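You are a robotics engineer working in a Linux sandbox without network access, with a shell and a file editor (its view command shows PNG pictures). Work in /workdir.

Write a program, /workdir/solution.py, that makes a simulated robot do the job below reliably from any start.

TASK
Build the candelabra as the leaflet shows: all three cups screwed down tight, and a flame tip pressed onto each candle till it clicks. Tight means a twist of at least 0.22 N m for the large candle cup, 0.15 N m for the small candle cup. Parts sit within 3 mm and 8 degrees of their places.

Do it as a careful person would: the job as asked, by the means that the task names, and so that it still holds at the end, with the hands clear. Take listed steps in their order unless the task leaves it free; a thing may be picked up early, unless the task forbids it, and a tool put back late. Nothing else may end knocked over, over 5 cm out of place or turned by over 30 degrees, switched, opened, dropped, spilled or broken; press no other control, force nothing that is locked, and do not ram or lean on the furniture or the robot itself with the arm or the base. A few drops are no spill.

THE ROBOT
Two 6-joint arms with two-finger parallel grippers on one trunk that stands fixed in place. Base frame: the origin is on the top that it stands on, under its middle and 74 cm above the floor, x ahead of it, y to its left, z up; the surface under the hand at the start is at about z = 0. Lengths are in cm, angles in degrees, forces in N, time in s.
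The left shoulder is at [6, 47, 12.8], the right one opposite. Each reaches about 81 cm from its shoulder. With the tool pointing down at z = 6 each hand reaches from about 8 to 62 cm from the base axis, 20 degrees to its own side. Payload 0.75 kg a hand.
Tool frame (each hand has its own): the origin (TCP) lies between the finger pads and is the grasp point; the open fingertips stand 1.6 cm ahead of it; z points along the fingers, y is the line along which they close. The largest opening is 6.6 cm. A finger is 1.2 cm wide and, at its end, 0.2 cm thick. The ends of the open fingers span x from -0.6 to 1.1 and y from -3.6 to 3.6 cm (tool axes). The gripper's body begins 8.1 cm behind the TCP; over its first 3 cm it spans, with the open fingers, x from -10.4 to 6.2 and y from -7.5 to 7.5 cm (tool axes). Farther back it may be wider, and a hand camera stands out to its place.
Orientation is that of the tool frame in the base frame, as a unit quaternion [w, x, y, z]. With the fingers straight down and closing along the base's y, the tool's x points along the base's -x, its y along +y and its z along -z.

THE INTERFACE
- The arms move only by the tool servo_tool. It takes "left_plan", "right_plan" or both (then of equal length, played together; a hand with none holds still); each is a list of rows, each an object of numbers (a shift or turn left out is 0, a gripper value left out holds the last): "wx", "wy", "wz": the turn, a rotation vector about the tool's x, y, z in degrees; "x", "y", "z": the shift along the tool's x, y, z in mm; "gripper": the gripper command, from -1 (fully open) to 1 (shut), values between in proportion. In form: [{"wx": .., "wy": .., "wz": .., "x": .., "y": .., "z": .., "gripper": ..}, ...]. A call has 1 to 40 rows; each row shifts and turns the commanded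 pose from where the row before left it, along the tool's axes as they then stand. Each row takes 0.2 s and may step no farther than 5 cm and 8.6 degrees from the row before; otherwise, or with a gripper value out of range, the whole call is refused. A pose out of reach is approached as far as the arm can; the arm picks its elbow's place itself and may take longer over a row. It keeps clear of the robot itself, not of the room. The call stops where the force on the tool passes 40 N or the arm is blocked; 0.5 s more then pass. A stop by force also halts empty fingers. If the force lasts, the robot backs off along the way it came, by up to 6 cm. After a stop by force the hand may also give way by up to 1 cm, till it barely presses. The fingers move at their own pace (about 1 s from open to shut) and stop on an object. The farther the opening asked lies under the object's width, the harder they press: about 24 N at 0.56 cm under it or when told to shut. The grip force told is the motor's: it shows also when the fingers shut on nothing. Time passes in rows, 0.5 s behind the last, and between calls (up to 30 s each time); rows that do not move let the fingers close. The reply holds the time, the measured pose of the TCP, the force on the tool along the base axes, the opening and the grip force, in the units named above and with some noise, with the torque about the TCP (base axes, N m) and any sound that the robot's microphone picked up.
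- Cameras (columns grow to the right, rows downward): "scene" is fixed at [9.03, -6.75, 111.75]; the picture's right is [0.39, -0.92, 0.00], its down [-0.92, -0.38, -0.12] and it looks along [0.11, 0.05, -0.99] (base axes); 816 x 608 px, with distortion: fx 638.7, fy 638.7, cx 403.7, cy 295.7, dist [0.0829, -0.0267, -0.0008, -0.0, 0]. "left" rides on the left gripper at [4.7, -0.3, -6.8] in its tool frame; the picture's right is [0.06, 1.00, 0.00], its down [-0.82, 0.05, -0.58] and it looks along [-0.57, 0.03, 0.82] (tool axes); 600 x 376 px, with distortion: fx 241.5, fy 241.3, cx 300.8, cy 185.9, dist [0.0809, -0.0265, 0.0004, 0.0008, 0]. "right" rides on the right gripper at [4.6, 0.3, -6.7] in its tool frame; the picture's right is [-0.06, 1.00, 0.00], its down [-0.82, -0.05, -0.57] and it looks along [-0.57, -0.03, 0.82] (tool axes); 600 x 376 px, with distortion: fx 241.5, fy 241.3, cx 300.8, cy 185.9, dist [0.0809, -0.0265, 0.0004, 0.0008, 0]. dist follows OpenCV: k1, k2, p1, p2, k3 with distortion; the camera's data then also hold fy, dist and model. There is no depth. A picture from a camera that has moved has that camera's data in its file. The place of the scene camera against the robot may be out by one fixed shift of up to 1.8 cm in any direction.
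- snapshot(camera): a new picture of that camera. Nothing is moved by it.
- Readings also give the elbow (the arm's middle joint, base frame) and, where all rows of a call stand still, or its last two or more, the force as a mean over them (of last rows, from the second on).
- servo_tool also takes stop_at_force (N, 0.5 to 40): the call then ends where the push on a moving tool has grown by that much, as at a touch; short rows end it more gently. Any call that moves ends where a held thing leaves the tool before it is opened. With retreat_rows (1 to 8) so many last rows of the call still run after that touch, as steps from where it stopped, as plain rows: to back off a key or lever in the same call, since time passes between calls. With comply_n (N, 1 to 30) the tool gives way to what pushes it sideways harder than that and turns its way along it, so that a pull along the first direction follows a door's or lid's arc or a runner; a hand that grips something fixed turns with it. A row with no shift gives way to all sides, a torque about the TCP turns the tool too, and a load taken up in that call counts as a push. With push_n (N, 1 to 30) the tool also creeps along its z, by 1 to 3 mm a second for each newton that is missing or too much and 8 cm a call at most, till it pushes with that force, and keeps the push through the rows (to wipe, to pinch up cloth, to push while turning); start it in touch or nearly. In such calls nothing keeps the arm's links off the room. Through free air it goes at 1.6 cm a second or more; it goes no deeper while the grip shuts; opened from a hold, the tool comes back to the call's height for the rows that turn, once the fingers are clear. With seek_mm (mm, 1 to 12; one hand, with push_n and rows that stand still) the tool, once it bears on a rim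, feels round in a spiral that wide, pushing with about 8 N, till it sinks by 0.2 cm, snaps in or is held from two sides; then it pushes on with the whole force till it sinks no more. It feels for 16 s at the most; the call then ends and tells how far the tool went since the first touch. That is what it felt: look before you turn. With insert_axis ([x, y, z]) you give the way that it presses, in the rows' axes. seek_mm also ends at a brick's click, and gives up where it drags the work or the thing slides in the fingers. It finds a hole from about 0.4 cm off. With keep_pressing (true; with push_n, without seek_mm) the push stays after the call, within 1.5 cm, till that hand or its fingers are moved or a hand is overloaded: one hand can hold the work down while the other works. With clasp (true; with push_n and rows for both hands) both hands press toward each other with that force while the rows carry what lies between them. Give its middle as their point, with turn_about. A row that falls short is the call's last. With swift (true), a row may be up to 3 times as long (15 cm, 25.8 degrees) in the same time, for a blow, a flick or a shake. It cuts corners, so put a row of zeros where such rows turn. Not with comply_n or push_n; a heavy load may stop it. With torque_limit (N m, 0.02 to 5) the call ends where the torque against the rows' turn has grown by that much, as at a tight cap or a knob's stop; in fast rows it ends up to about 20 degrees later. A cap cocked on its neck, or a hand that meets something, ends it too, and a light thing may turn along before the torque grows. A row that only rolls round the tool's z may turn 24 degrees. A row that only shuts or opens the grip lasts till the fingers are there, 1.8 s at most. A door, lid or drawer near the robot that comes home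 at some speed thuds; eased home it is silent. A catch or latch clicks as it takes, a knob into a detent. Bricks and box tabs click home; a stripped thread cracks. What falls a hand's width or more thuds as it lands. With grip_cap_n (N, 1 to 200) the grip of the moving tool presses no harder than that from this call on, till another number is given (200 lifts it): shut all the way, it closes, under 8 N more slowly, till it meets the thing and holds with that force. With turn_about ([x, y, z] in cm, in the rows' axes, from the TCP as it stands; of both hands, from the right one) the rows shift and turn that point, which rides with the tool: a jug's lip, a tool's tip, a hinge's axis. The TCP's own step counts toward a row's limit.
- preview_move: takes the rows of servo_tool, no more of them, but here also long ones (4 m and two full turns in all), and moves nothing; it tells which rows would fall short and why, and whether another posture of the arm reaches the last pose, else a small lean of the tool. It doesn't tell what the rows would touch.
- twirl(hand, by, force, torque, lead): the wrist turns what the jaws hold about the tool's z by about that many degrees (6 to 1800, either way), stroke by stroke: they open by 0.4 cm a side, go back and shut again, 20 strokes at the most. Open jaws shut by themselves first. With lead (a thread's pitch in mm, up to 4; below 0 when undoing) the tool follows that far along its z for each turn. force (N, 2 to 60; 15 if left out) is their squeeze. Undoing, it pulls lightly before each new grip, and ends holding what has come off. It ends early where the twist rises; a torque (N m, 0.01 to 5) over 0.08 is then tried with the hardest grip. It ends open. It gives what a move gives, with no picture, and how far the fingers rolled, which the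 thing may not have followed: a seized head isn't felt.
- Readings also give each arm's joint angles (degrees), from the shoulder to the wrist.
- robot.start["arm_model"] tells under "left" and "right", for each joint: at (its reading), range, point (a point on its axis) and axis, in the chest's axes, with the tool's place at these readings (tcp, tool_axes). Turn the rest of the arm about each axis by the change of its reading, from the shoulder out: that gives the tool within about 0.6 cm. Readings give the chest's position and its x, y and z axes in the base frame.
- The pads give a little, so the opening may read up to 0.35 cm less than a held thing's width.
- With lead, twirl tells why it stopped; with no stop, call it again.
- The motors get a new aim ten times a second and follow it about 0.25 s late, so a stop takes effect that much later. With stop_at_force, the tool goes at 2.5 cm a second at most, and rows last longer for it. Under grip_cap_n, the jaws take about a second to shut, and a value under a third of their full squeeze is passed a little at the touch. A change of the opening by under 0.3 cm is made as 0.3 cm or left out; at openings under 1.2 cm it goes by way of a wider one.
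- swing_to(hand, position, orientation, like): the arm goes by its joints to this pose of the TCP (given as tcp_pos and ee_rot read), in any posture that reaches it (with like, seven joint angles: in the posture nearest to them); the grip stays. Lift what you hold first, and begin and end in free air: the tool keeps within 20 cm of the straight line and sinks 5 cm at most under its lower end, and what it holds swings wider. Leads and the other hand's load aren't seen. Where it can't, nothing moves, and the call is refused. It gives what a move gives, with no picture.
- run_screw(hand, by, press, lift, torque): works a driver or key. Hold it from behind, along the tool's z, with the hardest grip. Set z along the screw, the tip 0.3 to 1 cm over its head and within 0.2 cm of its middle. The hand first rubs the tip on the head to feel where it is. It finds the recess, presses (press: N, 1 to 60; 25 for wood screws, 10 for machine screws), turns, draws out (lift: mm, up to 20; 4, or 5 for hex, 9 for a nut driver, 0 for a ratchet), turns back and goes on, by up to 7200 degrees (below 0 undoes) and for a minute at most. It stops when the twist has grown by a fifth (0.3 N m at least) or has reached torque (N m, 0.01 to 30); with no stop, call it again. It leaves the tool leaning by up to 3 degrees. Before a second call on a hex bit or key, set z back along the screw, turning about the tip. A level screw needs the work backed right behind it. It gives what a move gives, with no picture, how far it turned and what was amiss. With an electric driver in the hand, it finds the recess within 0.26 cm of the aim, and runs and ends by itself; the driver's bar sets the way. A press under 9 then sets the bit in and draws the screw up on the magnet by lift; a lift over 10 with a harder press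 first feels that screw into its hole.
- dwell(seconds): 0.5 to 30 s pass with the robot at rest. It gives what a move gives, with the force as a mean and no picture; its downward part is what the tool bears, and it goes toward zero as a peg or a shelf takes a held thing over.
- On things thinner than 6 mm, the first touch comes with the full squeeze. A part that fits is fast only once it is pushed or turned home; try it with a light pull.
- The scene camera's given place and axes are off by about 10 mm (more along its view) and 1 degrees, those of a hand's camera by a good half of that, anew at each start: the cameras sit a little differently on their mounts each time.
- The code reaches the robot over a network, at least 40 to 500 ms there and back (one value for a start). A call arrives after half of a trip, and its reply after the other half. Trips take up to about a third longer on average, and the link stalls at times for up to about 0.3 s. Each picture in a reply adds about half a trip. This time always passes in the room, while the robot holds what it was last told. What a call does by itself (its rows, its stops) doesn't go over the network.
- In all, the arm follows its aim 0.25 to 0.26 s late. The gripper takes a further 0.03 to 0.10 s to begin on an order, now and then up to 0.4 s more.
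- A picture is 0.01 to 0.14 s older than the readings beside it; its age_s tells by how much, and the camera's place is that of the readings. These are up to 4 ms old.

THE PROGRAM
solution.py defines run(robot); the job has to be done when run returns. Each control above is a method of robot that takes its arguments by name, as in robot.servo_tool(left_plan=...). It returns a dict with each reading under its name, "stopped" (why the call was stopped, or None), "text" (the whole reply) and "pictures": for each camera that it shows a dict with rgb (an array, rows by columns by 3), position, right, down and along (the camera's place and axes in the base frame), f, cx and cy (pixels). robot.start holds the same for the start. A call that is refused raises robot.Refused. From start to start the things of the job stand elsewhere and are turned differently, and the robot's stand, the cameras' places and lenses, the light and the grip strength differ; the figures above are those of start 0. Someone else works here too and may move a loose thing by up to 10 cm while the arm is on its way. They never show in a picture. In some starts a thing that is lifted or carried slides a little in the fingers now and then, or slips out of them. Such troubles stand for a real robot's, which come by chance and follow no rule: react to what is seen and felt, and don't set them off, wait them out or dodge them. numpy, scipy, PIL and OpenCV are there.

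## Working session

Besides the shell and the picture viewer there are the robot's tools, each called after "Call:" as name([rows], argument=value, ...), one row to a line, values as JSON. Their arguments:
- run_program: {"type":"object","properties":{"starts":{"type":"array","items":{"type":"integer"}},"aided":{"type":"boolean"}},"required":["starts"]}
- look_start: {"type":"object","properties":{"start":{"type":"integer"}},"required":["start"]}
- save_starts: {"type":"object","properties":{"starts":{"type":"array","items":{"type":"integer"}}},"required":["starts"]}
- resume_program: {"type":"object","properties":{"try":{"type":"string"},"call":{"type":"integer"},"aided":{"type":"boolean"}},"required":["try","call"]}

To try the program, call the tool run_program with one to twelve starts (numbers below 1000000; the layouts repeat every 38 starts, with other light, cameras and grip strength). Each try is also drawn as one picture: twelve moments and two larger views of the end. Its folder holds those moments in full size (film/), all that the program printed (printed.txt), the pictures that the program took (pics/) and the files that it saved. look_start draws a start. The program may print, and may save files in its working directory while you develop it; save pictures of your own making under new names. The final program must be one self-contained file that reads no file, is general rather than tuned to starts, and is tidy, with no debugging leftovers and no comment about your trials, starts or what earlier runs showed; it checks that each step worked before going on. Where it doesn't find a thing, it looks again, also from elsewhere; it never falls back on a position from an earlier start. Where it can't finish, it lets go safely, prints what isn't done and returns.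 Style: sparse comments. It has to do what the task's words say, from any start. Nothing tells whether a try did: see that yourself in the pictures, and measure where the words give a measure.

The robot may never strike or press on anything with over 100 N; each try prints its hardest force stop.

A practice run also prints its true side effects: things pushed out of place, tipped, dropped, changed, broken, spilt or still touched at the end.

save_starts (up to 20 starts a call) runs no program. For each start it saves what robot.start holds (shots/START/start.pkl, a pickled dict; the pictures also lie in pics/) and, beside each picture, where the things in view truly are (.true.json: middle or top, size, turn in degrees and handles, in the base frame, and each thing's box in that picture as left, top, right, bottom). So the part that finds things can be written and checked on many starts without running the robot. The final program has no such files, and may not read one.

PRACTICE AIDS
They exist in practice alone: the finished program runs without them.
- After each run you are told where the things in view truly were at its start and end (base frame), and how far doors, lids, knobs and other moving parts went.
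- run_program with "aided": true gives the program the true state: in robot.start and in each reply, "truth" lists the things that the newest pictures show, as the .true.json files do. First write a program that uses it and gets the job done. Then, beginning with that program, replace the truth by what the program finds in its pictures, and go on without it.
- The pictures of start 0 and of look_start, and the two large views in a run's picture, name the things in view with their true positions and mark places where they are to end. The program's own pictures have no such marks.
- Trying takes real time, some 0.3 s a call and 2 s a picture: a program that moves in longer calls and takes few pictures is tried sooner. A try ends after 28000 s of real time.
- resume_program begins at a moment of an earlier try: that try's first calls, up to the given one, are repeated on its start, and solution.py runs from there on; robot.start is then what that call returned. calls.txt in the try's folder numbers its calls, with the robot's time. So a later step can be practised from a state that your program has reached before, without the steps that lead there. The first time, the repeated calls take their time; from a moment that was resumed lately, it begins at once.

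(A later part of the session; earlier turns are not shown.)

```bash
cd /workdir; cat src/l_build.py; cat dev/harness.py dev/whole.py dev/core.py dev/make.py
```

```text
# ---------------------------------------------------------------- building

# Per step: the kind, the index in the work of the part that carries it, its place there,
# how far over that place it meets its seat, and how far it may be left to slide by itself.
Step = collections.namedtuple('Step', 'kind host place lead fall', defaults=[0])
ROD, PITCH = 19.7, 0.125
STEPS = [Step(kind, 0, shift(z * Z), ROD - z, fall) for kind, z, fall in
         (('vase', 3, 5), ('bead', 7.8, 4), ('hub', 9.8, 3), ('upper column', 12.55, 0), ('large pan', 18.15, 0),
          ('large cup', 18.53, 0))]
STEPS += [Step('arm', 3, turn(Z * a) @ shift((SOCKET, 0, 0.3)), 2.45) for a in (0, 180)]
STEPS += [Step(kind, host, shift((STUD, 0, z)), 6.63 - z) for kind, z in (('small pan', 5.21), ('small cup', 5.59))
          for host in (7, 8)]
STEPS += [Step('candle', host, shift(1.62 * Z), 1.78, 0.3) for host in (11, 12, 6)]
STEPS += [Step('flame', host, shift(6.15 * Z), 0.57) for host in (13, 14, 15)]
BRACED = ('large cup', 'small pan', 'small cup', 'flame')
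TORQUES = {'large cup': 0.22, 'small cup': 0.15}
PLAY = {'arm': (0.04, 1, 1.5), 'candle': ((0.1, 0.1, 0.03), 1, 0)}


class Builder(Fetcher):
    def choose_site(self, foot):
        """Where the candelabra is to stand, its arms along x, so that both hands reach it and few parts are in the way."""
        options = []
        for x, y in [foot.pose[:2, 3], *corners(range(17, 28), [*range(-14, -5), *range(6, 15)])]:
            site = shift((x, y, 0)) @ turn(Z * -15 * np.sign(y))
            if cKDTree(self.fixed[:, :2]).query(footprint(site)[:, :2])[0].min() > 1:
                cost = len(self.in_the_way(site, foot)) + (abs(x - 22) / 4) ** 3 + (abs(abs(y) - 10) / 3.5) ** 3 + 0.7 * (y > 0)
                options.append((cost + 0.5 * (norm(site[:2, 3] - foot.pose[:2, 3]) > 0), site))
        return min(options, key=first)[1]

    def in_the_way(self, site, foot):
        tree = cKDTree(footprint(site)[:, :2])
        return [part for part in self.loose() if part is not foot and part.cloud()[:, 2].min() < 1
                and tree.query(part.cloud()[:, :2])[0].min() < 1.8]

    def prepare(self):
        """Clears the site and stands the foot on it."""
        foot = self.stock('foot')[0]
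        self.site = self.choose_site(foot)
        note('site', self.site[:3, 3], foot.pose[:3, 3], [p.kind for p in self.in_the_way(self.site, foot)])
        for part in sorted(self.in_the_way(self.site, foot), key=lambda p: -p.centre[2]):
            self.put_aside(part)
        if norm(foot.pose[:2, 3] - self.site[:2, 3]) > 1:
            self.set_down(self.fetch([foot], Seat(resting('foot', self.site[:3, 3]))))
        self.site = placed(self.site, foot.pose[:3, 3] * [1, 1, 0])
        foot.chain = [Var(level(self.site), (0.4, 0.4, 0.15), (0.5, 0.5, 2)), shift(-WAIST * Z)]
        self.work = [foot]

    def stock(self, kind):
        if not self.loose(kind):
            self.search(kind)
        if not self.loose(kind):
            raise Trouble(f'no {kind} is to be found')
        return self.loose(kind)

    def seat(self, step):
        place = self.work[step.host].pose @ step.place
        if step.kind == 'arm':
            return Seat([place], step.lead + 1, headings=SIDEWAYS)
        if step.kind == 'hub':
            return Seat([place @ turn(Z * a) for a in (-5, 0, 5, 175, 180, 185)], step.lead + 2.5, step.fall, TILTS[:4])
        return Seat([place @ spin for spin in SPINS], step.lead + 2.5, step.fall, (0,) if step.kind in TORQUES else TILTS)

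    def bring(self, step):
        """Fetches a part and starts it on its seat."""
        host = self.work[step.host]
        plan = self.fetch(self.stock(step.kind), self.seat(step))
        arm, place = plan.arm, inv(host.pose) @ plan.pose
        self.focus = plan.pose[:3, 3]
        (self.plug if step.kind == 'arm' else self.thread)(plan, host, place @ shift(step.lead * Z))
        arm.way_out = []
        self.work.append(arm.held)
        arm.held.mount(host, place, *PLAY.get(step.kind, (0.03, 0.4, 0)))
        return arm, plan.fall

    def brace(self, arm, load):
        """Holds the foot down with shut fingertips, away from the point where the other hand works."""
        foot, options = self.work[0].pose[:3, 3], []
        busy = np.vstack([pillar(*load[:2], 4, load[2], load[2] + 7), pillar(*load[:2], 10, load[2] + 7, load[2] + 18)])
        still = Space(arm, self.obstacles(self.work[0]), 0)
        moving = Space(arm, np.vstack([busy, self.other(arm).cloud()]), 0)
        for spot in foot + ring(3.9, 1.72, 1.4):
            for aside, tilt, roll in itertools.product((-35, 0, 35), (25, 35, 45), range(0, 360, 45)):
                T = placed(pointing(bearing(foot - spot) + aside, tilt, roll), spot) @ shift(-1.6 * Z)
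                cost = 0.04 * (spot - foot)[:2] @ (load - foot)[:2] + (tilt / 45) ** 2
                options += [(cost + strain(q) + 3 * (q[4] < 0), T, q) for q in arm.solutions(T)]
        best = np.inf, None, None
        for cost, T, q in sorted(options, key=first):
            if cost + 1.5 > best[0]:
                break
            above = shift(2.5 * Z) @ T
            room = min(still.gaps(T)[1], *still.gaps(above), still.forearm_gap(q), min(moving.gaps(above)) - 1,
                       moving.forearm_gap(q) - 2)
            if room > 1 and cost + 4.5 / min(room, 3) < best[0]:
                best = cost + 4.5 / min(room, 3), T, q
        _, T, q = best
        if T is None:
            raise Trouble(f'the {arm.name} hand finds no place to hold the foot down')
        arm.grip(0)
        self.go(arm, arm.posture(shift(2.5 * Z) @ T, q))
        arm.way_out = [shift(2.5 * Z) @ T]
        arm.creep(T, -Z, (1.7, 1, 0.5, 0.2, 0), 1.6 * Z)
        arm.press(-Z, 10, 15, keep_pressing=True)
        note('braced', arm, best[0], T, q)

    def thread(self, plan, host, mouth):
        """Starts a round part on its rod, or in its cup."""
        arm = plan.arm
        self.go(arm, arm.posture(shift(2.5 * Z) @ host.pose @ mouth @ inv(arm.hold), plan.put))
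        if arm.held.kind in BRACED:
            self.brace(self.other(arm), (host.pose @ mouth)[:3, 3])
        for _ in range(3):
            self.check_hold(arm)
            hover, sights = shift(2.5 * Z) @ host.pose @ mouth @ inv(arm.hold), []
            for T in self.viewpoints(arm, hover, (host.pose @ mouth)[:3, 3]):
                arm.slide(T)
                sights.append(self.look(arm))
            self.gauge(arm, sights, (host.pose @ mouth)[:3, 3])
            target, point = host.pose @ mouth, arm.hold[:3, 3]
            goal, way = target @ inv(arm.hold), -target[:3, 2]
            sway = arm.sway(goal, way, point)
            arm.slide(shift(-2.5 * way) @ placed(turn(2.5 * sway) @ target, target[:3, 3]) @ inv(arm.hold))
            arm.way_out = [arm.pose]
            depth = -arm.creep(goal, way, np.r_[2.15, 1.8, 1.5, np.arange(1.2, -0.81, -0.25)], point, 0.3, 0.4, sway)
            note('entered', arm, depth)
            if depth < 0.3 and not self.link.clicks:
                note('reply', arm.press(way, 5, seek_mm=4))
                depth = -arm.error(goal, point)[0] @ way
                note('entered', arm, depth)
            if depth >= 0.3 or self.link.clicks:
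                return
            self.back_out(arm)
        raise Trouble(f'the {arm.held.kind} does not go on')

    def plug(self, plan, hub, mouth):
        """Starts a candle arm's peg in its socket: in from the side, under the pan, with the other hand watching."""
        arm, watcher = plan.arm, self.other(plan.arm)

        def tool(out, up):
            return hub.pose @ mouth @ shift((out, 0, up)) @ inv(arm.hold)

        def watch(unlike):
            patch = np.vstack([corners((-0.4, 0.4), (-0.4, 0.4), (0.1, 1, 2.5)), ring(2.6, 0.1, 2) - SOCKET * X])
            swept = [apply(tool(0, up) @ inv(arm.pose), arm.cloud()) for up in (0.8, -2.4)]
            self.go(watcher, self.vantage(watcher, apply(hub.pose @ mouth, patch), swept, unlike))

        def measure(*earlier):
            sights = [self.look(arm), self.look(watcher), *earlier]
            self.check_hold(arm, sights[0])
            self.gauge(arm, sights, (hub.pose @ mouth)[:3, 3])
            return twist(inv(hub.pose @ mouth) @ arm.pose @ arm.hold)

        self.go(arm, arm.posture(tool(3.5, 1.1), plan.put))
        watcher.grip(WIDEST)
        watch(apply(hub.pose @ mouth, 9 * X))
        measure()
        arm.way_out = [tool(0.3, 0.9), tool(3.5, 1.1)]
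        arm.slide(tool(1.5, 1.1), pace=0.7)
        for count in range(4):
            arm.slide(tool(0.1, 1.1), 0.15, 0.5)
            earlier = [self.look(watcher)] if count else []
            if earlier:
                watch(earlier[0].pose[:3, 3])
            note('peg', measure(*earlier))
            point = arm.hold[:3, 3]
            arm.creep(tool(0, 0), -Z, (0.7, 0.6, 0.5, 0.4, 0.3, 0.15, 0, -0.2, -0.4, -0.6), point, 0.1, 0.3)
            for _ in range(3):
                peg = measure()
                note('peg', peg)
                note('entered', arm, -peg[2])
                if peg[2] < -0.3 and norm(peg[:2]) < 0.25 and norm(peg[3:5]) < 4:
                    return
                if norm(peg[:2]) > 0.4 or norm(peg[3:]) > 6:
                    break
                point = arm.hold[:3, 3]
                arm.feel(tool(0, 0), point)
                arm.creep(tool(0, 0), -Z, arm.error(tool(0, 0), point)[0] @ -Z - np.array([0.15, 0.3, 0.5]), point, 9, 0.1)
            arm.creep(shift(0.9 * Z) @ arm.pose, Z, (0.7, 0.5, 0.25, 0, 0), point)
        raise Trouble('the peg does not go into its socket')

    def back_out(self, arm):
        while arm.way_out:
            arm.slide(arm.way_out.pop(0), pace=0.7)

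    def take_again(self, step, part):
        """Grips a part that is on its seat but not yet home."""
        seat = self.seat(step)
        plan = cheapest(self.choosers(part), part.pose, Seat([part.pose], 0, 0, seat.tilts, seat.headings))
        if plan is None:
            raise Trouble(f'neither hand can take the {part.kind} where it sits')
        self.take(plan, part)
        if step.kind in BRACED:
            self.brace(self.other(plan.arm), part.pose[:3, 3])
        return plan.arm, step.fall and 1

    def height(self, arm, step):
        """How far the held part is over its place."""
        return (inv(self.work[step.host].pose @ step.place) @ arm.pose @ arm.hold)[2, 3]

    def slide_home(self, arm, step, fall):
        place = self.work[step.host].pose @ step.place
        place = placed(aligned(arm.pose @ arm.hold, place[:3, 2]), place[:3, 3]) if step.kind != 'arm' else place
        for lean in (1, 1.5, 2, 2, 2.5, 2.5):
            if self.height(arm, step) < fall + 0.2:
                return
            heights = np.r_[np.arange(self.height(arm, step) - 0.6, fall + 0.5, -0.6), fall + 0.25, fall + 0.05]
            if self.lower(arm, place, heights, 99, 0.6 if step.host else 1.0, 0.3) > fall + 0.2:
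                note('stuck', self.height(arm, step), arm.link.readings[arm.name + '_force'])
                arm.rock(apply(arm.hold, Z), lean)
            note('down', self.height(arm, step))

    def regrip(self, arm, axis):
        """Lets go of the cup, turns the wrist back, and grips again on the cup's axis."""
        arm.grip(gape(arm.held.kind, 1.4))
        arm.roll(-150 - arm.joints[5], 20)
        goal = placed(aligned(arm.pose, -Z), axis)
        for _ in range(5):
            gap, angle = arm.error(goal, Z)
            if norm(gap[:2]) < 0.08 and abs(gap[2]) < 0.2:
                break
            arm.push(0.7 * gap, 0.4 * angle)
        note('regrip', 10 * gap, angle)
        arm.grip(0)
        if not arm.holds(arm.held):
            raise Trouble(f'the fingers missed the {arm.held.kind}')

    def tighten(self, arm, needed):
        """Turns on by little steps. True once the wrist's torque is well over what is needed, or stays over it."""
        torques = [0]
        while len(torques) < 30 and arm.joints[5] < 168:
            arm.roll(2, 3)
            torques.append(arm.torque)
            note('fine', arm, needed)
            if min(torques[-2:]) > needed + 0.14 or sum(torque > needed + 0.06 for torque in torques) >= 12:
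                arm.roll(-2, 3)
                return True
        return False

    def screw(self, arm, step):
        """Turns the held cup down, stroke by stroke, until it takes its torque beyond the wrist's own friction."""
        idle, turned = [], 0
        for _ in range(10):
            start = arm.joints[5]
            if start < 120 and arm.roll(150 - start, 12 if turned < 950 else 6, 0.25, torque_limit=0.1):
                idle.append(arm.torque)
            elif start < 120 and self.tighten(arm, TORQUES[step.kind] + np.median(idle or [0.15])):
                return
            turned += arm.joints[5] - start
            note('stroke', turned, idle)
            height = GRIPS[step.kind].point[2] + 0.8 + max(0, 0.45 - turned * PITCH / 360)
            self.regrip(arm, apply(self.work[step.host].pose @ step.place, height * Z))
        raise Trouble(f'the {step.kind} does not get tight')

    def snap(self, arm):
        """Presses the held flame on, harder and harder, till it clicks."""
        for force in (8, 14, 20, 26):
            if self.link.clicks:
                return
            note('reply', arm.press(-Z, force, 6))
            note('entered', arm, force)
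        if not self.link.clicks:
            raise Trouble('the flame does not click')

    def confirm(self, arm, step, part):
        """Looks whether the part sits in its place."""
        link, nominal = part.chain[-1], part.chain[-1].prior
        patch = apply(part.pose, CLOUDS[part.kind].clip(None, [99, 99, 2.5 + 4 * (part.kind == 'arm')])[::7])
        arm.grip(WIDEST) if self.space(arm).room(arm.joints) > 2 else None
        self.go(arm, self.vantage(arm, part.centre + 1.3 * (patch - part.centre)))
        arm.grip(WIDEST)
        sight, best = self.look(arm), (0, nominal)
        with spreads([link], np.array([1, 1, 10, 2, 2, 1])):
            for height in np.arange(0, step.lead, 0.5):
                link.T = link.prior = nominal @ shift(height * Z)
                best = max(best, (self.gauge(arm, [sight], part.centre).get(part, 0), link.T), key=first)
                if best[0] > 0.55:
                    break
        score, link.T = best
        link.prior, error = nominal, twist(inv(nominal) @ link.T)
        note('confirm', part, score, error)
        if score < 0.4:
            self.work.remove(part)
            self.parts.remove(part)
            raise Trouble(f'the {part.kind} is not on its seat')
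        if error[2] > 0.2:
            link.prior, part.fast = link.T, False
            raise Trouble(f'the {part.kind} sits {error[2]:.1f} cm too high')

    def fit(self, number):
        """Does one step of the leaflet, or what is left of it."""
        step, arm = STEPS[number - 1], self.arms[int(self.site[1, 3] < 0)]
        self.link.clicks = 0
        if len(self.work) == number or not self.work[number].fast:
            arm, fall = self.bring(step) if len(self.work) == number else self.take_again(step, self.work[number])
            if step.kind in TORQUES:
                self.screw(arm, step)
            elif step.kind == 'flame':
                self.snap(arm)
            else:
                self.slide_home(arm, step, fall)
            arm.held.fast = step.kind in ('flame', *TORQUES)
            self.release(arm)
            self.back_out(self.other(arm))
            self.rest(self.other(arm))
        part = self.work[number]
        part.chain[-1].prior = part.chain[-1].T = placed(part.chain[-1].prior, step.place[:3, 3])
        if step.kind in ('hub', *TORQUES):
            self.overlook(arm)
        self.confirm(arm, step, part)

    def let_go(self):
        """Empties the hands without dropping anything, and draws them back."""
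        for arm in sorted(self.arms, key=lambda arm: not arm.held):
            arm.forget_aim()
            if arm.held in self.work:
                self.release(arm)
            elif arm.held and arm.opening < max(0.3, GRIPS[arm.held.kind].width - 0.9):
                self.parts.remove(arm.held)
                arm.held = None
            elif not arm.held and arm.way_out and arm.opening > 0.3:
                arm.grip(min(arm.opening + 1.5, WIDEST))
            self.back_out(arm)
        for arm in self.arms:
            if arm.held:
                self.rest(self.other(arm))
                self.put_aside(arm.held, arm)

    def attempt(self, action, *arguments):
        for count in range(10):
            try:
                if count:
                    self.let_go()
                    self.search()
                return action(*arguments)
            except Trouble as trouble:
                print(f'Trouble: {trouble}.')
                note('trouble', self, trouble)
        raise Trouble('it went wrong too often')


def run(robot):
    builder, done = Builder(robot), 0
    try:
        builder.survey()
        note('checkpoint', builder, 'survey')
        builder.attempt(builder.prepare)
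        for number in range(1, len(STEPS) + 1):
            note('checkpoint', builder, 'step')
            builder.attempt(builder.fit, number)
            done = number
    except Trouble as trouble:
        print(f'Giving up: {trouble}. Not fitted: {", ".join(step.kind for step in STEPS[done:])}.')
        with contextlib.suppress(Trouble):
            builder.let_go()
    for arm in builder.arms:
        with contextlib.suppress(Trouble):
            builder.rest(arm)
    if done == len(STEPS):
        print('The candelabra is built.')
import sys; sys.path.insert(0,'/workdir/dev')
from core import *
import resource,core,traceback,io
LOG=[]; STATE=dict(truth=None,n=0,k=0,keep=True); DBG=open('debug.txt','w',buffering=1)
def dbg(*a): print(f"#{STATE['n']}",*[round(float(x),2) if isinstance(x,(float,np.floating)) else x for x in a],file=DBG)
_call=Link.call
def call(self,name,**k):
    r=_call(self,name,**k); STATE['n']+=1
    if r.get('truth'): STATE['truth']=r['truth']
    if r['stopped']: dbg('STOP',name,r['stopped'])
    for key in r:
        if 'sound' in key or 'heard' in key: dbg('SOUND',key,r[key])
    STATE['last']=r
    if name=='snapshot' and STATE['keep']: LOG.append(dict(n=STATE['n'],cam=k['camera'],pic=r['pictures'][k['camera']],state={a:b for a,b in self.readings.items() if a not in('pictures','text','truth')},truth=r.get('truth')))
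    return r
Link.call=call
def save(robot): pickle.dump(dict(start=robot.start,log=LOG),open('log.pkl','wb'))
def pic(name,ims):
    sheet(ims,min(3,len(ims)),f"n{STATE['n']:04d}_{name.replace(' ','_')}.jpg")
def truth(kind,near=None):
    T=[t for t in STATE['truth'] or [] if KIND.get(t['name'])==kind]
    if near is not None: T.sort(key=lambda t:norm(t['centre']-near))
    return [(t['centre'],t['yaw'],t.get('tilt')) for t in T]
def dump(tag,views):
    if any(k in tag for k in STATE.get('dump',())):
        with open(f"v{STATE['n']:04d}_{tag.replace(' ','_')}.pkl",'wb') as f: Packer(f).dump(views)
def note(what,*a):
    if what=='resight':
        kind,score,sight,part=a; dump('see_'+kind,[sight.showing([part.body()])]); dbg(what,kind,score,part.centre,'tilt',between(part.pose[:3,2],Z),truth(kind,part.centre)[:1]); pic('see_'+kind,[overlay(sight,[part.body()],k=1,box=(0,0,600,376))])
    elif what=='hold':
        arm,score,view,d,swing=a; H=STATE.setdefault('holds',[]); H.append((score,d,overlay(view,k=1.5,box=(0,0,600,376)),view))
        if swing>1:
            best=max(H,key=first); dbg(what,arm.held.kind,np.array([h[0] for h in H]),'open',arm.opening,best[1]); pic('hold_'+arm.held.kind,[best[2]]); dump('hold_'+arm.held.kind,[best[3]]); H.clear()
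    elif what=='gauge':
        arm,fit,views,host,point,links,work=a
        dbg(what,' '.join(f'{p.kind[:1]}{p.kind[6:7]}{fit.score(b)*100:.0f}' for p,b in work.items()),'foot',twist(inv(host.chain[0].prior)@host.chain[0].T),*(['held',[round(float(fit.score(v.bodies[-1])),2) for v in views],twist(inv(links[0].prior)@links[0].T),'doubt',10*fit.doubt(host.chain,views[0].hand+links,point)] if links else []))
        dump('gauge_'+(arm.held.kind if links else 'work'),views); pic('gauge_'+(arm.held.kind if links else 'work'),[overlay(v,k=1.5,box=(0,0,600,376)) for v in views])
    elif what=='travel':
        if abs(a[0].joints-a[1]).max()>4: dbg('TRAVEL',len(a)>2,a[0].joints,a[1])
    elif what=='creep':
        arm,goal,point,way,d=a
        if STATE.get('creep') is True or (arm.held and arm.held.kind in STATE.get('creep',()) and arm.way_out and way[2]<-.6):
            gap,ang=arm.error(goal,point); l=gap@way; dbg('  c',d,l,(10*(gap-l*way))[:2].round(1),ang.round(1),arm.link.readings[arm.name+'_force'][2])
    elif what=='plan':
        part,p,direct=a; dbg('PLAN',part.kind,part.centre,p.arm.name,direct,'cost',p.cost,'tilt',between(-p.grip[:3,2],Z),'fall',p.fall,p.pose[:3,3],p.pick.round() if p.pick is not None else None,p.put.round())
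    elif what=='entered':
        arm,d=a; dbg(what,d,truth(arm.held.kind,arm.pose[:3,3])[:1],truth('foot'))
    elif what=='confirm':
        part,score,e=a; dbg('CONFIRM',part.kind,score,e,part.centre,truth(part.kind,part.centre)[:1],truth('foot'))
    elif what=='braced':
        arm,c,T,q=a; dbg(what,arm.name,c,q.round(),'tilt',between(T[:3,2],-Z),'err',*arm.error(T,1.6*Z),arm.link.readings[arm.name+'_force'],truth('foot'))
    elif what=='fine': arm,n=a; dbg('  f',arm.joints[5],arm.torque,n,[t[1:] for t in truth(arm.held.kind,arm.pose[:3,3])[:1]+truth('foot')+truth('hub')])
    elif what=='reply': brief(a[0])
    elif what=='checkpoint':
        if a[1]=='survey':
            save(a[0].link.robot); LOG.clear(); STATE['keep']=False; dbg('SURVEY missing',a[0].missing(),[(p.kind,p.centre) for p in a[0].parts if p.kind in ('foot','arm')])
        checkpoint(a[0],'survey' if a[1]=='survey' else str(len(a[0].work)-1))
    elif what=='trouble': dbg('TROUBLE',a[1],'|',' < '.join(f.name for f in traceback.extract_tb(a[1].__traceback__)[::-1]))
    elif what=='found':
        dbg('FOUND',[(*f,truth(f[0],f[1])[:1]) for f in a[0]],'missing',a[1]); dump('found',a[2][-8:]) if STATE.get('lost',0)<4 and (a[0] or a[1]) and len(a[2])!=22 else 0; STATE['lost']=STATE.get('lost',0)+bool(a[0] or a[1]); pic('found',[overlay(s,[p.body() for p in a[3]],k=1,box=(0,0,600,376)) for s in a[2][-6:]])
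    elif what=='review':
        if a[1]<.55: dbg(what,*a)
    else: dbg(what,*a)
core.note=note
def checkpoint(b,name):
    b.link.call('dwell',seconds=.5); link=b.link; r=link.robot; rd=link.readings; link.robot=None; link.readings={k:v for k,v in rd.items() if k!='pictures'}
    pickle.dump((b,STATE['n']),open(f'ck_{name}.pkl','wb')); link.robot=r; link.readings=rd; dbg('CHECKPOINT',name,'cpu',time.process_time(),'t',rd['time'],time.strftime('%H:%M'),'MB',resource.getrusage(0).ru_maxrss//1024)
def restore(robot,path):
    b,STATE['n']=pickle.load(open('/workdir/runs/'+path,'rb')); b.link.robot=robot; b.link.readings=robot.start; STATE['truth']=robot.start.get('truth'); b.__class__=Builder
    if b.work and b.work[0].chain[1][2,3]==-15:
        v=b.work[0].chain[0]; v.T=v.prior=v.T@shift(-3*Z); v.spread=np.array([.4,.4,.15,.5,.5,2]); b.work[0].chain[1][2,3]=-12; b.site=shift(-12*Z)@level(v.T)
        if len(b.work)>3: h=b.work[3].chain[-1]; h.spread[5]=0; h.prior=placed(aligned(h.T,Z),h.prior[:3,3])
    b.__dict__.setdefault('failed',[])
    for p in b.parts: p.__dict__.setdefault('fast',False)
    return b
_route=Space.route
def route(self,goal,*a,**k):
    t=time.process_time()
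    try: return _route(self,goal,*a,**k)
    except Trouble:
        link=self.arm.link; r=link.robot; link.robot=None; pickle.dump((self,goal),open(f"route_{STATE['n']}.pkl",'wb')); link.robot=r; raise
    finally:
        if time.process_time()-t>3: dbg('slow route',time.process_time()-t)
Space.route=route
def brief(r,*more):
    dbg('REPLY',r['stopped'],{k:v for k,v in r.items() if not k.startswith(('left_','right_','chest')) and 'joints allow' not in k and k not in('text','truth','pictures','stopped')},*[(k,r[k]) for k in more])

def build(b,first=0,last=18):
    for n in range(first,last+1):
        b.attempt(b.fit,n) if n else b.attempt(b.prepare)
        checkpoint(b,str(n))
import sys; sys.path.insert(0,'/workdir/dev')
import harness
def run(robot):
    harness.STATE.update(creep=('arm','flame','candle'),dump=('found','gauge_small pan','gauge_flame'))
    try: harness.run(robot)
    except Exception: harness.dbg(harness.traceback.format_exc()); print('crashed')
import glob,os,sys
os.environ.setdefault('OPENBLAS_NUM_THREADS','1')
for _f in sorted(glob.glob('/workdir/src/[a-z]_*.py')):
    exec(compile(open(_f).read(),_f,'exec'),globals())
import pickle,time
from sheet import sheet,lab
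np.set_printoptions(precision=2,suppress=True,linewidth=220)
def campose(pic):
    u,_,vt=np.linalg.svd(np.column_stack([pic['right'],pic['down'],pic['along']])); T=shift(pic['position']); T[:3,:3]=u@vt; return T
def readpose(st,h):
    q=st[h+'_ee_rot']; T=shift(st[h+'_tcp_pos']); T[:3,:3]=Rotation.from_quat([q[1],q[2],q[3],q[0]]).as_matrix(); return T
COL=[(255,0,0),(0,255,0),(255,0,255),(255,255,0),(0,0,255),(255,255,255)]*9
def overlay(s,bodies=None,k=3,box=None,pad=15,gamma=1,size=None):
    bodies=[b for b in s.bodies if b.margin is None] if bodies is None else bodies
    U=[s.project(apply(b.pose,s.outline(b,None if b in s.bodies else s.bodies)[:,:3])) for b in bodies]; A=np.vstack(U+[np.zeros((0,2))]); w,h=s.size
    if box is None and not len(A): box=(0,0,w,h)
    x0,y0,x1,y1=box or (int(max(0,A[:,0].min()-pad)),int(max(0,A[:,1].min()-pad)),int(min(w,A[:,0].max()+pad)),int(min(h,A[:,1].max()+pad)))
    if size: k=size/max(x1-x0,y1-y0)
    im=cv2.resize((255*(s.rgb[y0:y1,x0:x1,::-1]/255.)**gamma).astype(np.uint8),None,fx=k,fy=k,interpolation=cv2.INTER_CUBIC)
    for u,c in zip(U,COL):
        for x,y in ((u-[x0,y0]+.5)*k-.5): cv2.circle(im,(int(round(x)),int(round(y))),1 if k>2.2 else 0,c,-1)
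    return im
KIND={'candelabra foot':'foot','vase column':'vase','column bead':'bead','arm hub':'hub','upper column':'upper column','large drip pan':'large pan','small drip pan':'small pan','battery candle':'candle','large candle cup':'large cup','small candle cup':'small cup','flame tip':'flame','candle arm':'arm'}

class Packer(pickle.Pickler):
    def persistent_id(self,o):
        if isinstance(o,Arm): return ('arm',o.name,None if o.table is None else tuple(o.table))
        if isinstance(o,list):
            for k,v in SHAPES.items():
                if v is o: return ('shape',k)
        if isinstance(o,np.ndarray) and o.ndim==3 and o.shape[0]>300:
            return ('img',cv2.imencode('.png',o)[1].tobytes()) if o.dtype==np.uint8 else ('none',)
class Unpacker(pickle.Unpickler):
    def persistent_load(self,p):
        if p[0]=='arm': return type('A',(),dict(name=p[1],table=np.array(p[2])))
        if p[0]=='shape': return SHAPES[p[1]]
        if p[0]=='img': return cv2.imdecode(np.frombuffer(p[1],np.uint8),1)
def views(pattern):
    out=[]
    for f in sorted(glob.glob('/workdir/runs/'+pattern)):
        V=Unpacker(open(f,'rb')).load()
        for v in V: v.smooth=cv2.GaussianBlur(v.rgb.astype(np.float32),(0,0),.6); v.file=f
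        out.append(V)
    return out
import glob,re,ast,sys
out=[]
for f in sorted(glob.glob('/workdir/src/[a-z]_*.py')):
    lines=[]
    for l in open(f).read().rstrip('\n').split('\n'):
        m=re.match(r"(\s*)note\('(reply|peg)', (arm\.press\(.*\)|measure\(.*\))\)$",l)
        if m: lines.append(m[1]+m[3])
        elif not re.match(r'\s*note\(',l): lines.append(l)
    out.append('\n'.join(lines))
s='\n\n\n'.join(out)+'\n'
assert 'note(' not in s
ast.parse(s)
open(sys.argv[1] if len(sys.argv)>1 else '/workdir/solution.py','w').write(s); print(len(s.split('\n')),'lines', max(map(len,s.split('\n'))))
```

```bash
cd /workdir; cat dev/surv.py; cat dev/off.py; cat dev/drop.py; cat dev/ed.py; grep -l "40 N" runs/*/debug.txt | tr '\n' ' '; grep -h -B1 "STOP.*40 N" runs/04[0-4]*/debug.txt | cut -c1-150 | head -40
```

```text
import sys; sys.path.insert(0,'/workdir/dev')
from core import *
import core,json
core.note=lambda *a:None
class FakeLink:
    def __init__(s,start): s.readings=start; s.entry=None; s.robot=None
    def call(s,name,**k): return {'pictures':{s.entry['cam']:s.entry['pic']}}
def layout(n):
    T={}
    for f in glob.glob(f'/workdir/shots/{n%38}/pics/*.true.json'):
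        J=json.load(open(f)); J=J['things'] if isinstance(J,dict) else J
        for t in J:
            if t['name'] in KIND: T[(KIND[t['name']],*np.round(t['centre']))]=np.array(t['centre'])
    return [(k[0],v) for k,v in T.items()]
def replay(run):
    d=pickle.load(open(f'/workdir/runs/{run}/log.pkl','rb'))
    b=Builder(type('R',(),dict(start=d['start']))); link=FakeLink(d['start']); b.link=link
    for a in b.arms: a.link=link; a.travel=lambda q:True
    def tour(k):
        S=[]
        for e in d['log'][:22]:
            link.entry=e; link.readings=e['state']; S.append(b.look(b.arms[e['cam']=='right']))
        b.S=S; return S
    b.tour=tour; b.revise0=b.revise; b.survey(); return b
def report(run,b):
    T=layout(int(run.split('start')[1])); bad=[]
    for k,c in T:
        P=[p for p in b.parts if p.kind==k]; p=min(P,key=lambda p:norm(p.centre-c),default=None)
        if p is None or norm(p.centre-c)>(1.5 if k=='arm' else .9): bad.append((k,c,p and p.centre))
    print(run,len(T),'missing',b.missing(),bad,flush=True)
if __name__=='__main__':
    for run in sys.argv[1:]:
        t=time.time(); b=replay(run); report(run,b); print('   ',round(time.time()-t),[(p.kind,round(s,2)) for p in b.parts[1:] for s in [settle(p,best_views(b.S,p.centre),(2,1.5),b.near(p.centre,8,p))] if s<.6])
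import sys,os; sys.path.insert(0,'/workdir/dev'); os.chdir('/tmp')
from harness import *
import harness
class R:
    start={}
    class Refused(Exception): pass
    def preview_move(**k): return {'text':'every row is in reach','stopped':None}
def load(path):
    b=restore(R,path); b.link.readings=pickle.load(open('/workdir/runs/'+path,'rb'))[0].link.readings; return b
def setq(arm,q):
    T=arm.shoulder@forward(q); r=arm.link.readings; m=-arm.side
    r[arm.name+'_joint angles']=list(np.insert(np.array(q)*[m,1,1,m,1,m],2,0)); r[arm.name+'_tcp_pos']=list(T[:3,3]); r[arm.name+'_ee_rot']=list(np.roll(Rotation.from_matrix(T[:3,:3]).as_quat(),1)); arm.aim=T
def desc(p): return p and f"{p.arm.name} c{p.cost:.1f} tilt{between(-p.grip[:3,2],Z):.0f} to {p.pose[:3,3].round(1)} pick {p.pick} put {p.put}"
def topview(b,paths=()):
    k=7; im=np.full((90*k,140*k,3),30,np.uint8)
    def px(p): return int((70-p[1])*k),int((80-p[0])*k)
    for p in b.fixed: cv2.circle(im,px(p),2,(int(min(255,70+p[2]*12)),)*3,-1)
    for q in b.parts:
        for p in q.cloud(): cv2.circle(im,px(p),1,(0,160,255),-1)
    for P in paths:
        for p in P: cv2.circle(im,px(p),2,(0,255,0),-1)
    cv2.imwrite('/workdir/v/a.png',im)
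import sys; sys.path.insert(0,'/workdir/dev')
from harness import *
import harness
def run(robot):
    STATE.update(dump=('found',),lost=-99)
    try: main(robot)
    except Exception: dbg(traceback.format_exc()); print('crashed')
def main(robot):
    b=Builder(robot); b.survey(); note('checkpoint',b,'survey'); b.attempt(b.prepare); checkpoint(b,'0')
    dice=np.random.default_rng(int(abs(sum(robot.start['left_tcp_pos']))*100)); t0=time.time()
    kinds=['small pan','large pan','small cup','large cup','candle','flame','hub','vase','upper column','bead','arm']
    for count,kind in enumerate(dice.permutation(kinds)):
        if time.time()-t0>LIMIT: break
        kind=str(kind); dbg('=== DROP',kind)
        try:
            def drop():
                part=b.stock(kind)[0]; spot=b.free_spots(part,np.array([24,dice.uniform(-15,15),0]),3)[0]
                for lean in dice.permutation([60,80,100,110,120]).tolist()+[30,0]:
                    poses=[shift(spot+Z*dice.uniform(7,13))@s@turn(Y*lean)@r@shift(-CENTRES[kind]) for s in SPINS[::3] for r in SPINS[::3]]
                    plan=cheapest(b.choosers(part),part.pose,Seat(poses,1,0,(15,25,35,45,65)),10)
                    if plan: break
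                else: return
                b.take(plan,part); b.lift(plan.arm); b.go(plan.arm,plan.put); plan.arm.grip(WIDEST); plan.arm.held=None; b.parts.remove(part); b.focus=spot
                b.link.call('dwell',seconds=3); dbg('dropped',lean,spot); return True
            if not b.attempt(drop): continue
            known=[p.centre for p in b.loose(kind)]; checkpoint(b,f'd{count}')
            b.search()
            def recover():
                parts=[p for p in b.stock(kind) if all(norm(p.centre-c)>1.5 for c in known)]
                if not parts: raise Trouble('test: not found')
                dbg('RECOVER',kind,parts[0].centre,between(parts[0].pose[:3,2],Z),truth(kind,parts[0].centre)[:1])
                tilts=(0,) if 'cup' in kind else TILTS[:4] if kind=='hub' else TILTS
                seat=Seat([shift(b.site[:3,3]+Z*23)@s for s in SPINS],2,0,tilts,SIDEWAYS if kind=='arm' else range(0,360,15))
                plan=b.fetch(parts,seat); arm=plan.arm; b.go(arm,plan.put); b.check_hold(arm); P=arm.pose@arm.hold
                dbg('RECOVERED',kind,apply(P,CENTRES[kind]),between(P[:3,2],Z),truth(kind,P[:3,3])[:1]); b.put_aside(arm.held,arm)
            b.attempt(recover)
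        except Trouble as e:
            dbg('FAILED',kind,e); b.let_go()
LIMIT=1300
def sub(f,a,b,n=1):
    import glob
    f=glob.glob(f'/workdir/src/{f}_*.py')[0] if len(f)==1 else f
    s=open(f).read(); assert a in s,(f,a); open(f,'w').write(s.replace(a,b,n))
def cut(f,a,b,new):
    import glob
    f=glob.glob(f'/workdir/src/{f}_*.py')[0] if len(f)==1 else f
    s=open(f).read(); i=s.index(a); j=s.index(b,i+1) if b else len(s); open(f,'w').write(s[:i]+new+s[j:])
runs/042_start43/debug.txt runs/044_start76/debug.txt runs/044_start79/debug.txt runs/045_start76/debug.txt #106 hold foot [0.63 0.82 0.78] open 0.74 [-0.09 -0.   -0.15 -0.04 -2.48  0.02]
#107 STOP servo_tool stopped in row 6 (right hand): the force on the tool passed its limit at 40 N (the readings are from after the stop); the command
--
#70 hold foot [0.85 0.83 0.79] open 0.74 [ 0.13  0.01 -0.2   0.12 -1.93 -0.09]
#71 STOP servo_tool stopped in row 4 (left hand): the force on the tool passed its limit at 40 N (the readings are from after the stop); the commanded
--
#115 hold foot [0.87 0.84 0.81] open 0.74 [ 0.03  0.01 -0.04  0.13  0.08 -0.09]
#116 STOP servo_tool stopped in row 4 (left hand): the force on the tool passed its limit at 40 N (the readings are from after the stop); the commande
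--
#118 hold foot [0.87 0.85 0.8 ] open 0.74 [ 0.1  -0.    0.08  0.01 -0.94 -0.01]
#123 STOP servo_tool stopped in row 1 (left hand): the force on the tool passed its limit at 40 N (the readings are from after the stop); the commande
--
#167 hold foot [0.83 0.82 0.78] open 0.74 [ 0.1   0.01  0.01  0.1  -1.16 -0.07]
#168 STOP servo_tool stopped in row 4 (left hand): the force on the tool passed its limit at 40 N (the readings are from after the stop); the commande
--
#211 hold foot [0.8  0.79 0.74] open 0.74 [ 0.1   0.01 -0.04  0.08 -0.79 -0.06]
#212 STOP servo_tool stopped in row 4 (left hand): the force on the tool passed its limit at 40 N (the readings are from after the stop); the commande
--
#800 hold foot [0.78 0.76 0.72] open 0.76 [ 0.05 -0.01 -0.02 -0.77 -0.99  0.49]
#803 STOP servo_tool stopped in row 2 (left hand): the force on the tool passed its limit at 40 N (the readings are from after the stop); the commande
```

```bash
cd /workdir; grep -h -A1 "RECOVER" runs/044*/debug.txt | cut -c1-170 | grep -v '^--' | grep RECOVER | head -70; head -30 runs/044_start88/debug.txt | cut -c1-250
```

```text
#354 RECOVER arm [ 7.02 24.89  0.73] 90.37 [([7.1, 24.8, 0.7], -124.0, 90)]
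#388 RECOVERED arm [23.16 11.33 26.08] 0.72 [([22.9, 11.2, 26.0], 15.0, 0)]
#452 RECOVER large cup [37.01  0.85  1.7 ] 180.0 [([36.6, 0.8, 1.7], 34.0, 180)]
#889 RECOVERED large cup [20.56 10.14 24.96] 0.57 [([20.4, 10.0, 24.9], 95.0, 0)]
#950 RECOVER vase [ 13.37 -17.82   1.9 ] 105.87 [([13.1, -17.8, 1.9], -174.0, 106)]
#974 RECOVERED vase [19.68 10.64 26.35] 2.85 [([19.5, 10.4, 26.3], -100.0, 3)]
#1060 RECOVER hub [22.14 11.21  2.73] 87.3 [([22.0, 11.2, 2.7], 153.0, 90)]
#1068 RECOVER hub [22.23 11.45  2.75] 93.04 [([22.0, 11.2, 2.7], 153.0, 90)]
#1283 RECOVER hub [22.25 11.51  2.75] 93.15 [([22.0, 11.2, 2.7], 153.0, 90)]
#1848 RECOVER hub [22.2  11.52  2.75] 92.93 [([21.9, 11.2, 2.7], 153.0, 90)]
#2162 RECOVER hub [22.14 11.5   2.75] 87.16 [([21.9, 11.2, 2.7], 153.0, 90)]
#2174 RECOVER hub [22.14 11.52  2.74] 87.14 [([21.9, 11.2, 2.7], 153.0, 90)]
#2186 RECOVER hub [22.16 11.51  2.73] 87.04 [([21.9, 11.2, 2.7], 153.0, 90)]
#2194 RECOVER hub [22.16 11.52  2.75] 87.12 [([21.9, 11.2, 2.7], 153.0, 90)]
#2206 RECOVER hub [22.21 11.51  2.76] 93.04 [([21.9, 11.2, 2.7], 153.0, 90)]
#2661 RECOVER hub [22.17 11.53  2.75] 86.94 [([21.9, 11.2, 2.7], 153.0, 90)]
#2698 RECOVER large pan [13.44 11.16  0.54] 0.0 [([13.2, 11.0, 0.6], 101.0, 0)]
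#2782 RECOVERED large pan [ 22.19 -10.78  24.62] 1.33 [([21.7, -10.9, 24.5], 87.0, 1)]
#2912 RECOVER small pan [16.42  9.3   0.54] 0.0 [([16.1, 9.1, 0.6], 90.0, 0)]
#2957 RECOVERED small pan [ 22.08 -10.17  23.91] 0.56 [([21.5, -10.4, 24.0], 120.0, 1)]
#3227 RECOVER candle [52.75 10.66  1.02] 89.62 [([35.2, -56.5, 3.4], -46.0, 0)]
#3384 RECOVER candle [52.76 10.66  1.07] 88.78 [([35.2, -56.5, 3.4], -46.0, 0)]
#3539 RECOVER candle [52.74 10.66  1.02] 90.48 [([35.2, -56.5, 3.4], -46.0, 0)]
#3695 RECOVER candle [52.75 10.7   1.  ] 90.18 [([35.2, -56.5, 3.4], -46.0, 0)]
#3850 RECOVER candle [52.8  10.62  1.08] 88.53 [([35.2, -56.5, 3.4], -46.0, 0)]
#4005 RECOVER candle [52.73 10.71  1.01] 89.71 [([35.2, -56.5, 3.4], -46.0, 0)]
#4158 RECOVER candle [52.76 10.65  1.08] 88.5 [([35.2, -56.5, 3.4], -46.0, 0)]
#4313 RECOVER candle [52.77 10.67  1.  ] 90.17 [([35.2, -56.5, 3.4], -46.0, 0)]
#4468 RECOVER candle [52.74 10.64  1.08] 88.51 [([35.2, -56.5, 3.4], -46.0, 0)]
#4623 RECOVER candle [52.78 10.62  1.08] 88.55 [([35.2, -56.5, 3.4], -46.0, 0)]
#118 RECOVER small pan [14.44  8.83  0.54] 0.0 [([14.1, 9.0, 0.6], 26.0, 0)]
#221 RECOVERED small pan [21.83 -9.25 24.47] 2.16 [([21.5, -8.9, 24.4], -64.0, 1)]
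#995 RECOVER candle [22.95  9.19  1.03] 89.38 [([22.5, 9.3, 1.0], 45.0, 90)]
#1018 RECOVERED candle [21.87 -9.07 26.75] 0.69 [([21.5, -8.7, 26.8], -102.0, 0)]
#1444 RECOVER flame [21.83  9.58  1.5 ] 0.0 []
#1467 RECOVERED flame [21.86 -9.15 24.87] 0.41 []
#1658 RECOVER upper column [34.7   3.71  1.14] 90.84 [([34.2, 3.7, 1.1], 46.0, 90)]
#1680 RECOVERED upper column [22.16 -9.37 26.38] 0.94 [([21.7, -9.0, 26.3], -178.0, 1)]
#1737 RECOVER arm [ 22.96 -27.23   0.71] 91.65 [([22.7, -27.0, 0.7], 107.0, 90)]
#1761 RECOVERED arm [18.43 -9.05 26.67] 0.51 [([18.1, -8.9, 26.8], 180.0, 0)]
#1824 RECOVER large cup [30.91 -2.78  1.64] 54.65 [([30.4, -2.5, 1.6], 63.0, 55)]
#1904 RECOVER large cup [33.87  3.21  1.72] 87.49 [([33.4, 3.2, 1.7], 3.0, 87)]
#1987 RECOVERED large cup [21.56 -8.77 25.28] 2.22 [([21.2, -8.5, 25.2], 132.0, 2)]
#2034 RECOVER small cup [ 23.83 -21.65   1.39] 86.39 [([23.5, -21.4, 1.4], 98.0, 87)]
#2150 RECOVERED small cup [22.16 -9.67 25.32] 1.08 [([21.8, -9.3, 25.3], 131.0, 1)]
#2226 RECOVER bead [16.97 23.13  1.  ] 180.0 [([16.6, 23.2, 1.0], 153.0, 180)]
#2873 RECOVERED bead [21.91 -8.81 24.23] 3.86 [([21.5, -8.8, 24.2], -125.0, 2)]
#196 RECOVER candle [35.32  2.85  1.  ] 90.17 [([34.9, 2.9, 1.0], -136.0, 90)]
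#219 RECOVERED candle [19.3   8.13 27.41] 2.63 [([19.0, 8.4, 27.4], 57.0, 3)]
#270 RECOVER small cup [26.73 -4.39  1.7 ] 180.0 [([26.4, -4.2, 1.7], 30.0, 180)]
#314 RECOVER small cup [21.96 -4.32  1.43] 88.5 [([21.7, -4.2, 1.4], 21.0, 87)]
#336 RECOVER small cup [21.94 -4.3   1.44] 88.66 [([21.7, -4.2, 1.4], 21.0, 87)]
#342 RECOVER small cup [21.9  -4.25  1.43] 88.43 [([21.7, -4.2, 1.4], 21.0, 87)]
#364 RECOVER small cup [21.9  -4.27  1.44] 88.6 [([21.7, -4.2, 1.4], 21.0, 87)]
#370 RECOVER small cup [21.93 -4.26  1.44] 88.42 [([21.7, -4.2, 1.4], 21.0, 87)]
#392 RECOVER small cup [21.94 -4.29  1.42] 88.09 [([21.7, -4.2, 1.4], 21.0, 87)]
#398 RECOVER small cup [21.89 -4.24  1.44] 88.65 [([21.7, -4.2, 1.4], 21.0, 87)]
#420 RECOVER small cup [21.88 -4.21  1.44] 88.73 [([21.7, -4.2, 1.4], 21.0, 87)]
#442 RECOVER small cup [21.96 -4.32  1.41] 87.42 [([21.7, -4.2, 1.4], 21.0, 87)]
#482 RECOVER arm [25.45 -9.51  0.87] 90.17 [([25.2, -9.5, 0.7], 54.0, 90)]
#505 RECOVERED arm [22.64  8.38 26.42] 0.81 [([22.3, 8.6, 26.5], 1.0, 1)]
#556 RECOVER large cup [ 0.88 -6.76  1.73] 87.79 [([0.7, -6.8, 1.7], 171.0, 87)]
#562 RECOVER large cup [ 0.85 -6.94  1.71] 87.46 [([0.5, -6.8, 1.6], 171.0, 87)]
#568 RECOVER large cup [ 0.87 -6.93  1.69] 86.95 [([0.5, -6.8, 1.6], 171.0, 87)]
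#574 RECOVER large cup [ 0.72 -6.86  1.73] 87.61 [([0.5, -6.8, 1.6], 171.0, 87)]
#580 RECOVER large cup [ 0.88 -6.95  1.71] 87.13 [([0.5, -6.8, 1.6], 171.0, 87)]
#586 RECOVER large cup [ 0.61 -6.71  1.71] 87.14 [([0.5, -6.8, 1.6], 171.0, 87)]
#592 RECOVER large cup [ 0.85 -6.91  1.72] 87.41 [([0.5, -6.8, 1.6], 171.0, 87)]
#598 RECOVER large cup [ 0.89 -6.94  1.71] 87.13 [([0.5, -6.8, 1.6], 171.0, 87)]
#620 RECOVER large cup [ 0.78 -6.85  1.7 ] 87.02 [([0.5, -6.8, 1.6], 171.0, 87)]
#49 FOUND [] missing ['vase', 'hub', 'arm', 'small cup', 'candle']
#49 SURVEY missing ['vase', 'hub', 'arm', 'small cup', 'candle'] [('foot', array([ 10.79, -17.7 ,   9.85])), ('arm', array([21.91, 37.91,  0.99]))]
#50 CHECKPOINT survey cpu 160.59 t 115.2 11:58 MB 259
#50 site [ 22. -10.   0.] [ 10.79 -17.7    0.  ] ['candle']
#50 PLAN candle [29.99 -6.82  3.36] left aside cost 0.66 tilt 25.0 fall 0.0 [37.99 -0.01  0.  ] [-70.  35.  73.  18.  48. -29.] [-53.  31.  80.  -9.  44.  32.]
#52 resight candle 0.21 [30.85 -7.91  3.36] tilt 0.12 [([29.4, -6.3, 3.4], -151.0, 0)]
#52 TROUBLE the candle is not where it was | resight < take < put_aside < prepare < attempt
#59 FOUND [('hub', array([26.1 , 21.52,  1.38]), np.float64(0.0), [([25.2, 21.7, 1.4], 150.0, 0)]), ('candle', array([29.95, -6.8 ,  3.36]), np.float64(0.0), [([29.4, -6.3, 3.4], -151.0, 0)]), ('candle', array([41.72,  2.99,  3.36]), np.float64(0.0),
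#59 site [ 22. -10.   0.] [ 10.76 -17.67   0.  ] ['candle']
#59 PLAN candle [29.95 -6.8   3.36] right aside cost 0.8 tilt 25.0 fall 0.0 [35.99 -2.01  0.  ] [ 66.  17. 106. -23.  37.  53.] [ 62.  29.  87. -18.  43.  44.]
#61 resight candle 0.78 [30.1  -6.83  3.36] tilt 0.01 [([29.4, -6.3, 3.4], -151.0, 0)]
#65 resight candle 0.77 [30.06 -6.87  3.36] tilt 0.04 [([29.4, -6.3, 3.4], -151.0, 0)]
#72 reached -0.12 (array([-0.2 , -0.03,  0.04]), array([0.12, 0.1 , 0.14]))
#79 hold candle [0.68 0.66 0.61] open 1.83 [ 0.17 -0.01 -0.14 -0.17  0.56  0.08]
#81 hold candle [0.61 0.6  0.55] open 1.85 [-0.03  0.01  0.01 -0.07  0.2   0.03]
#95 resight candle 0.85 [36.22 -1.88  3.36] tilt 0.01 [([35.5, -1.2, 3.4], -154.0, 0)]
#95 PLAN foot [ 10.76 -17.67   9.85] right True cost 0.45 tilt 25.0 fall 0.0 [ 22. -10.   0.] [ 84. -26. 129.  -4.  52.  12.] [ 70.  -6. 110.  -4.  50.  12.]
#99 resight foot 0.92 [ 10.94 -17.55   9.85] tilt 0.14 [([10.4, -17.4, 9.9], 110.0, 0)]
#103 resight foot 0.9 [ 10.88 -17.64   9.85] tilt 0.12 [([10.4, -17.4, 9.9], 110.0, 0)]
#110 reached -0.03 (array([ 0.03, -0.02,  0.03]), array([ 0.23,  0.18, -0.2 ]))
#117 hold foot [0.68 0.89 0.85] open 0.73 [-0.09 -0.01 -0.02 -0.12 -3.31  0.06]
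#120 hold foot [0.81 0.85 0.73] open 0.76 [ 0.27  0.    0.57  0.04  0.65 -0.02]
#131 resight foot 0.23 [21.76 -9.28  9.85] tilt 0.05 [([20.6, -8.6, 10.5], 93.0, 7)]
#131 TROUBLE the foot is not where it was | resight < set_down < prepare < attempt
#138 FOUND [] missing []
#138 site [ 22. -10.   0.] [21.39 -9.82  0.  ] []
#139 CHECKPOINT 0 cpu 191.34 t 258.4 12:00 MB 259
#139 === DROP upper column
#141 resight upper column 0.89 [37.71 -9.62  2.8 ] tilt 0.08 [([37.2, -8.8, 2.8], 105.0, 0)]
#145 resight upper column 0.93 [37.73 -9.62  2.8 ] tilt 0.08 [([37.2, -8.8, 2.8], 105.0, 0)]
```

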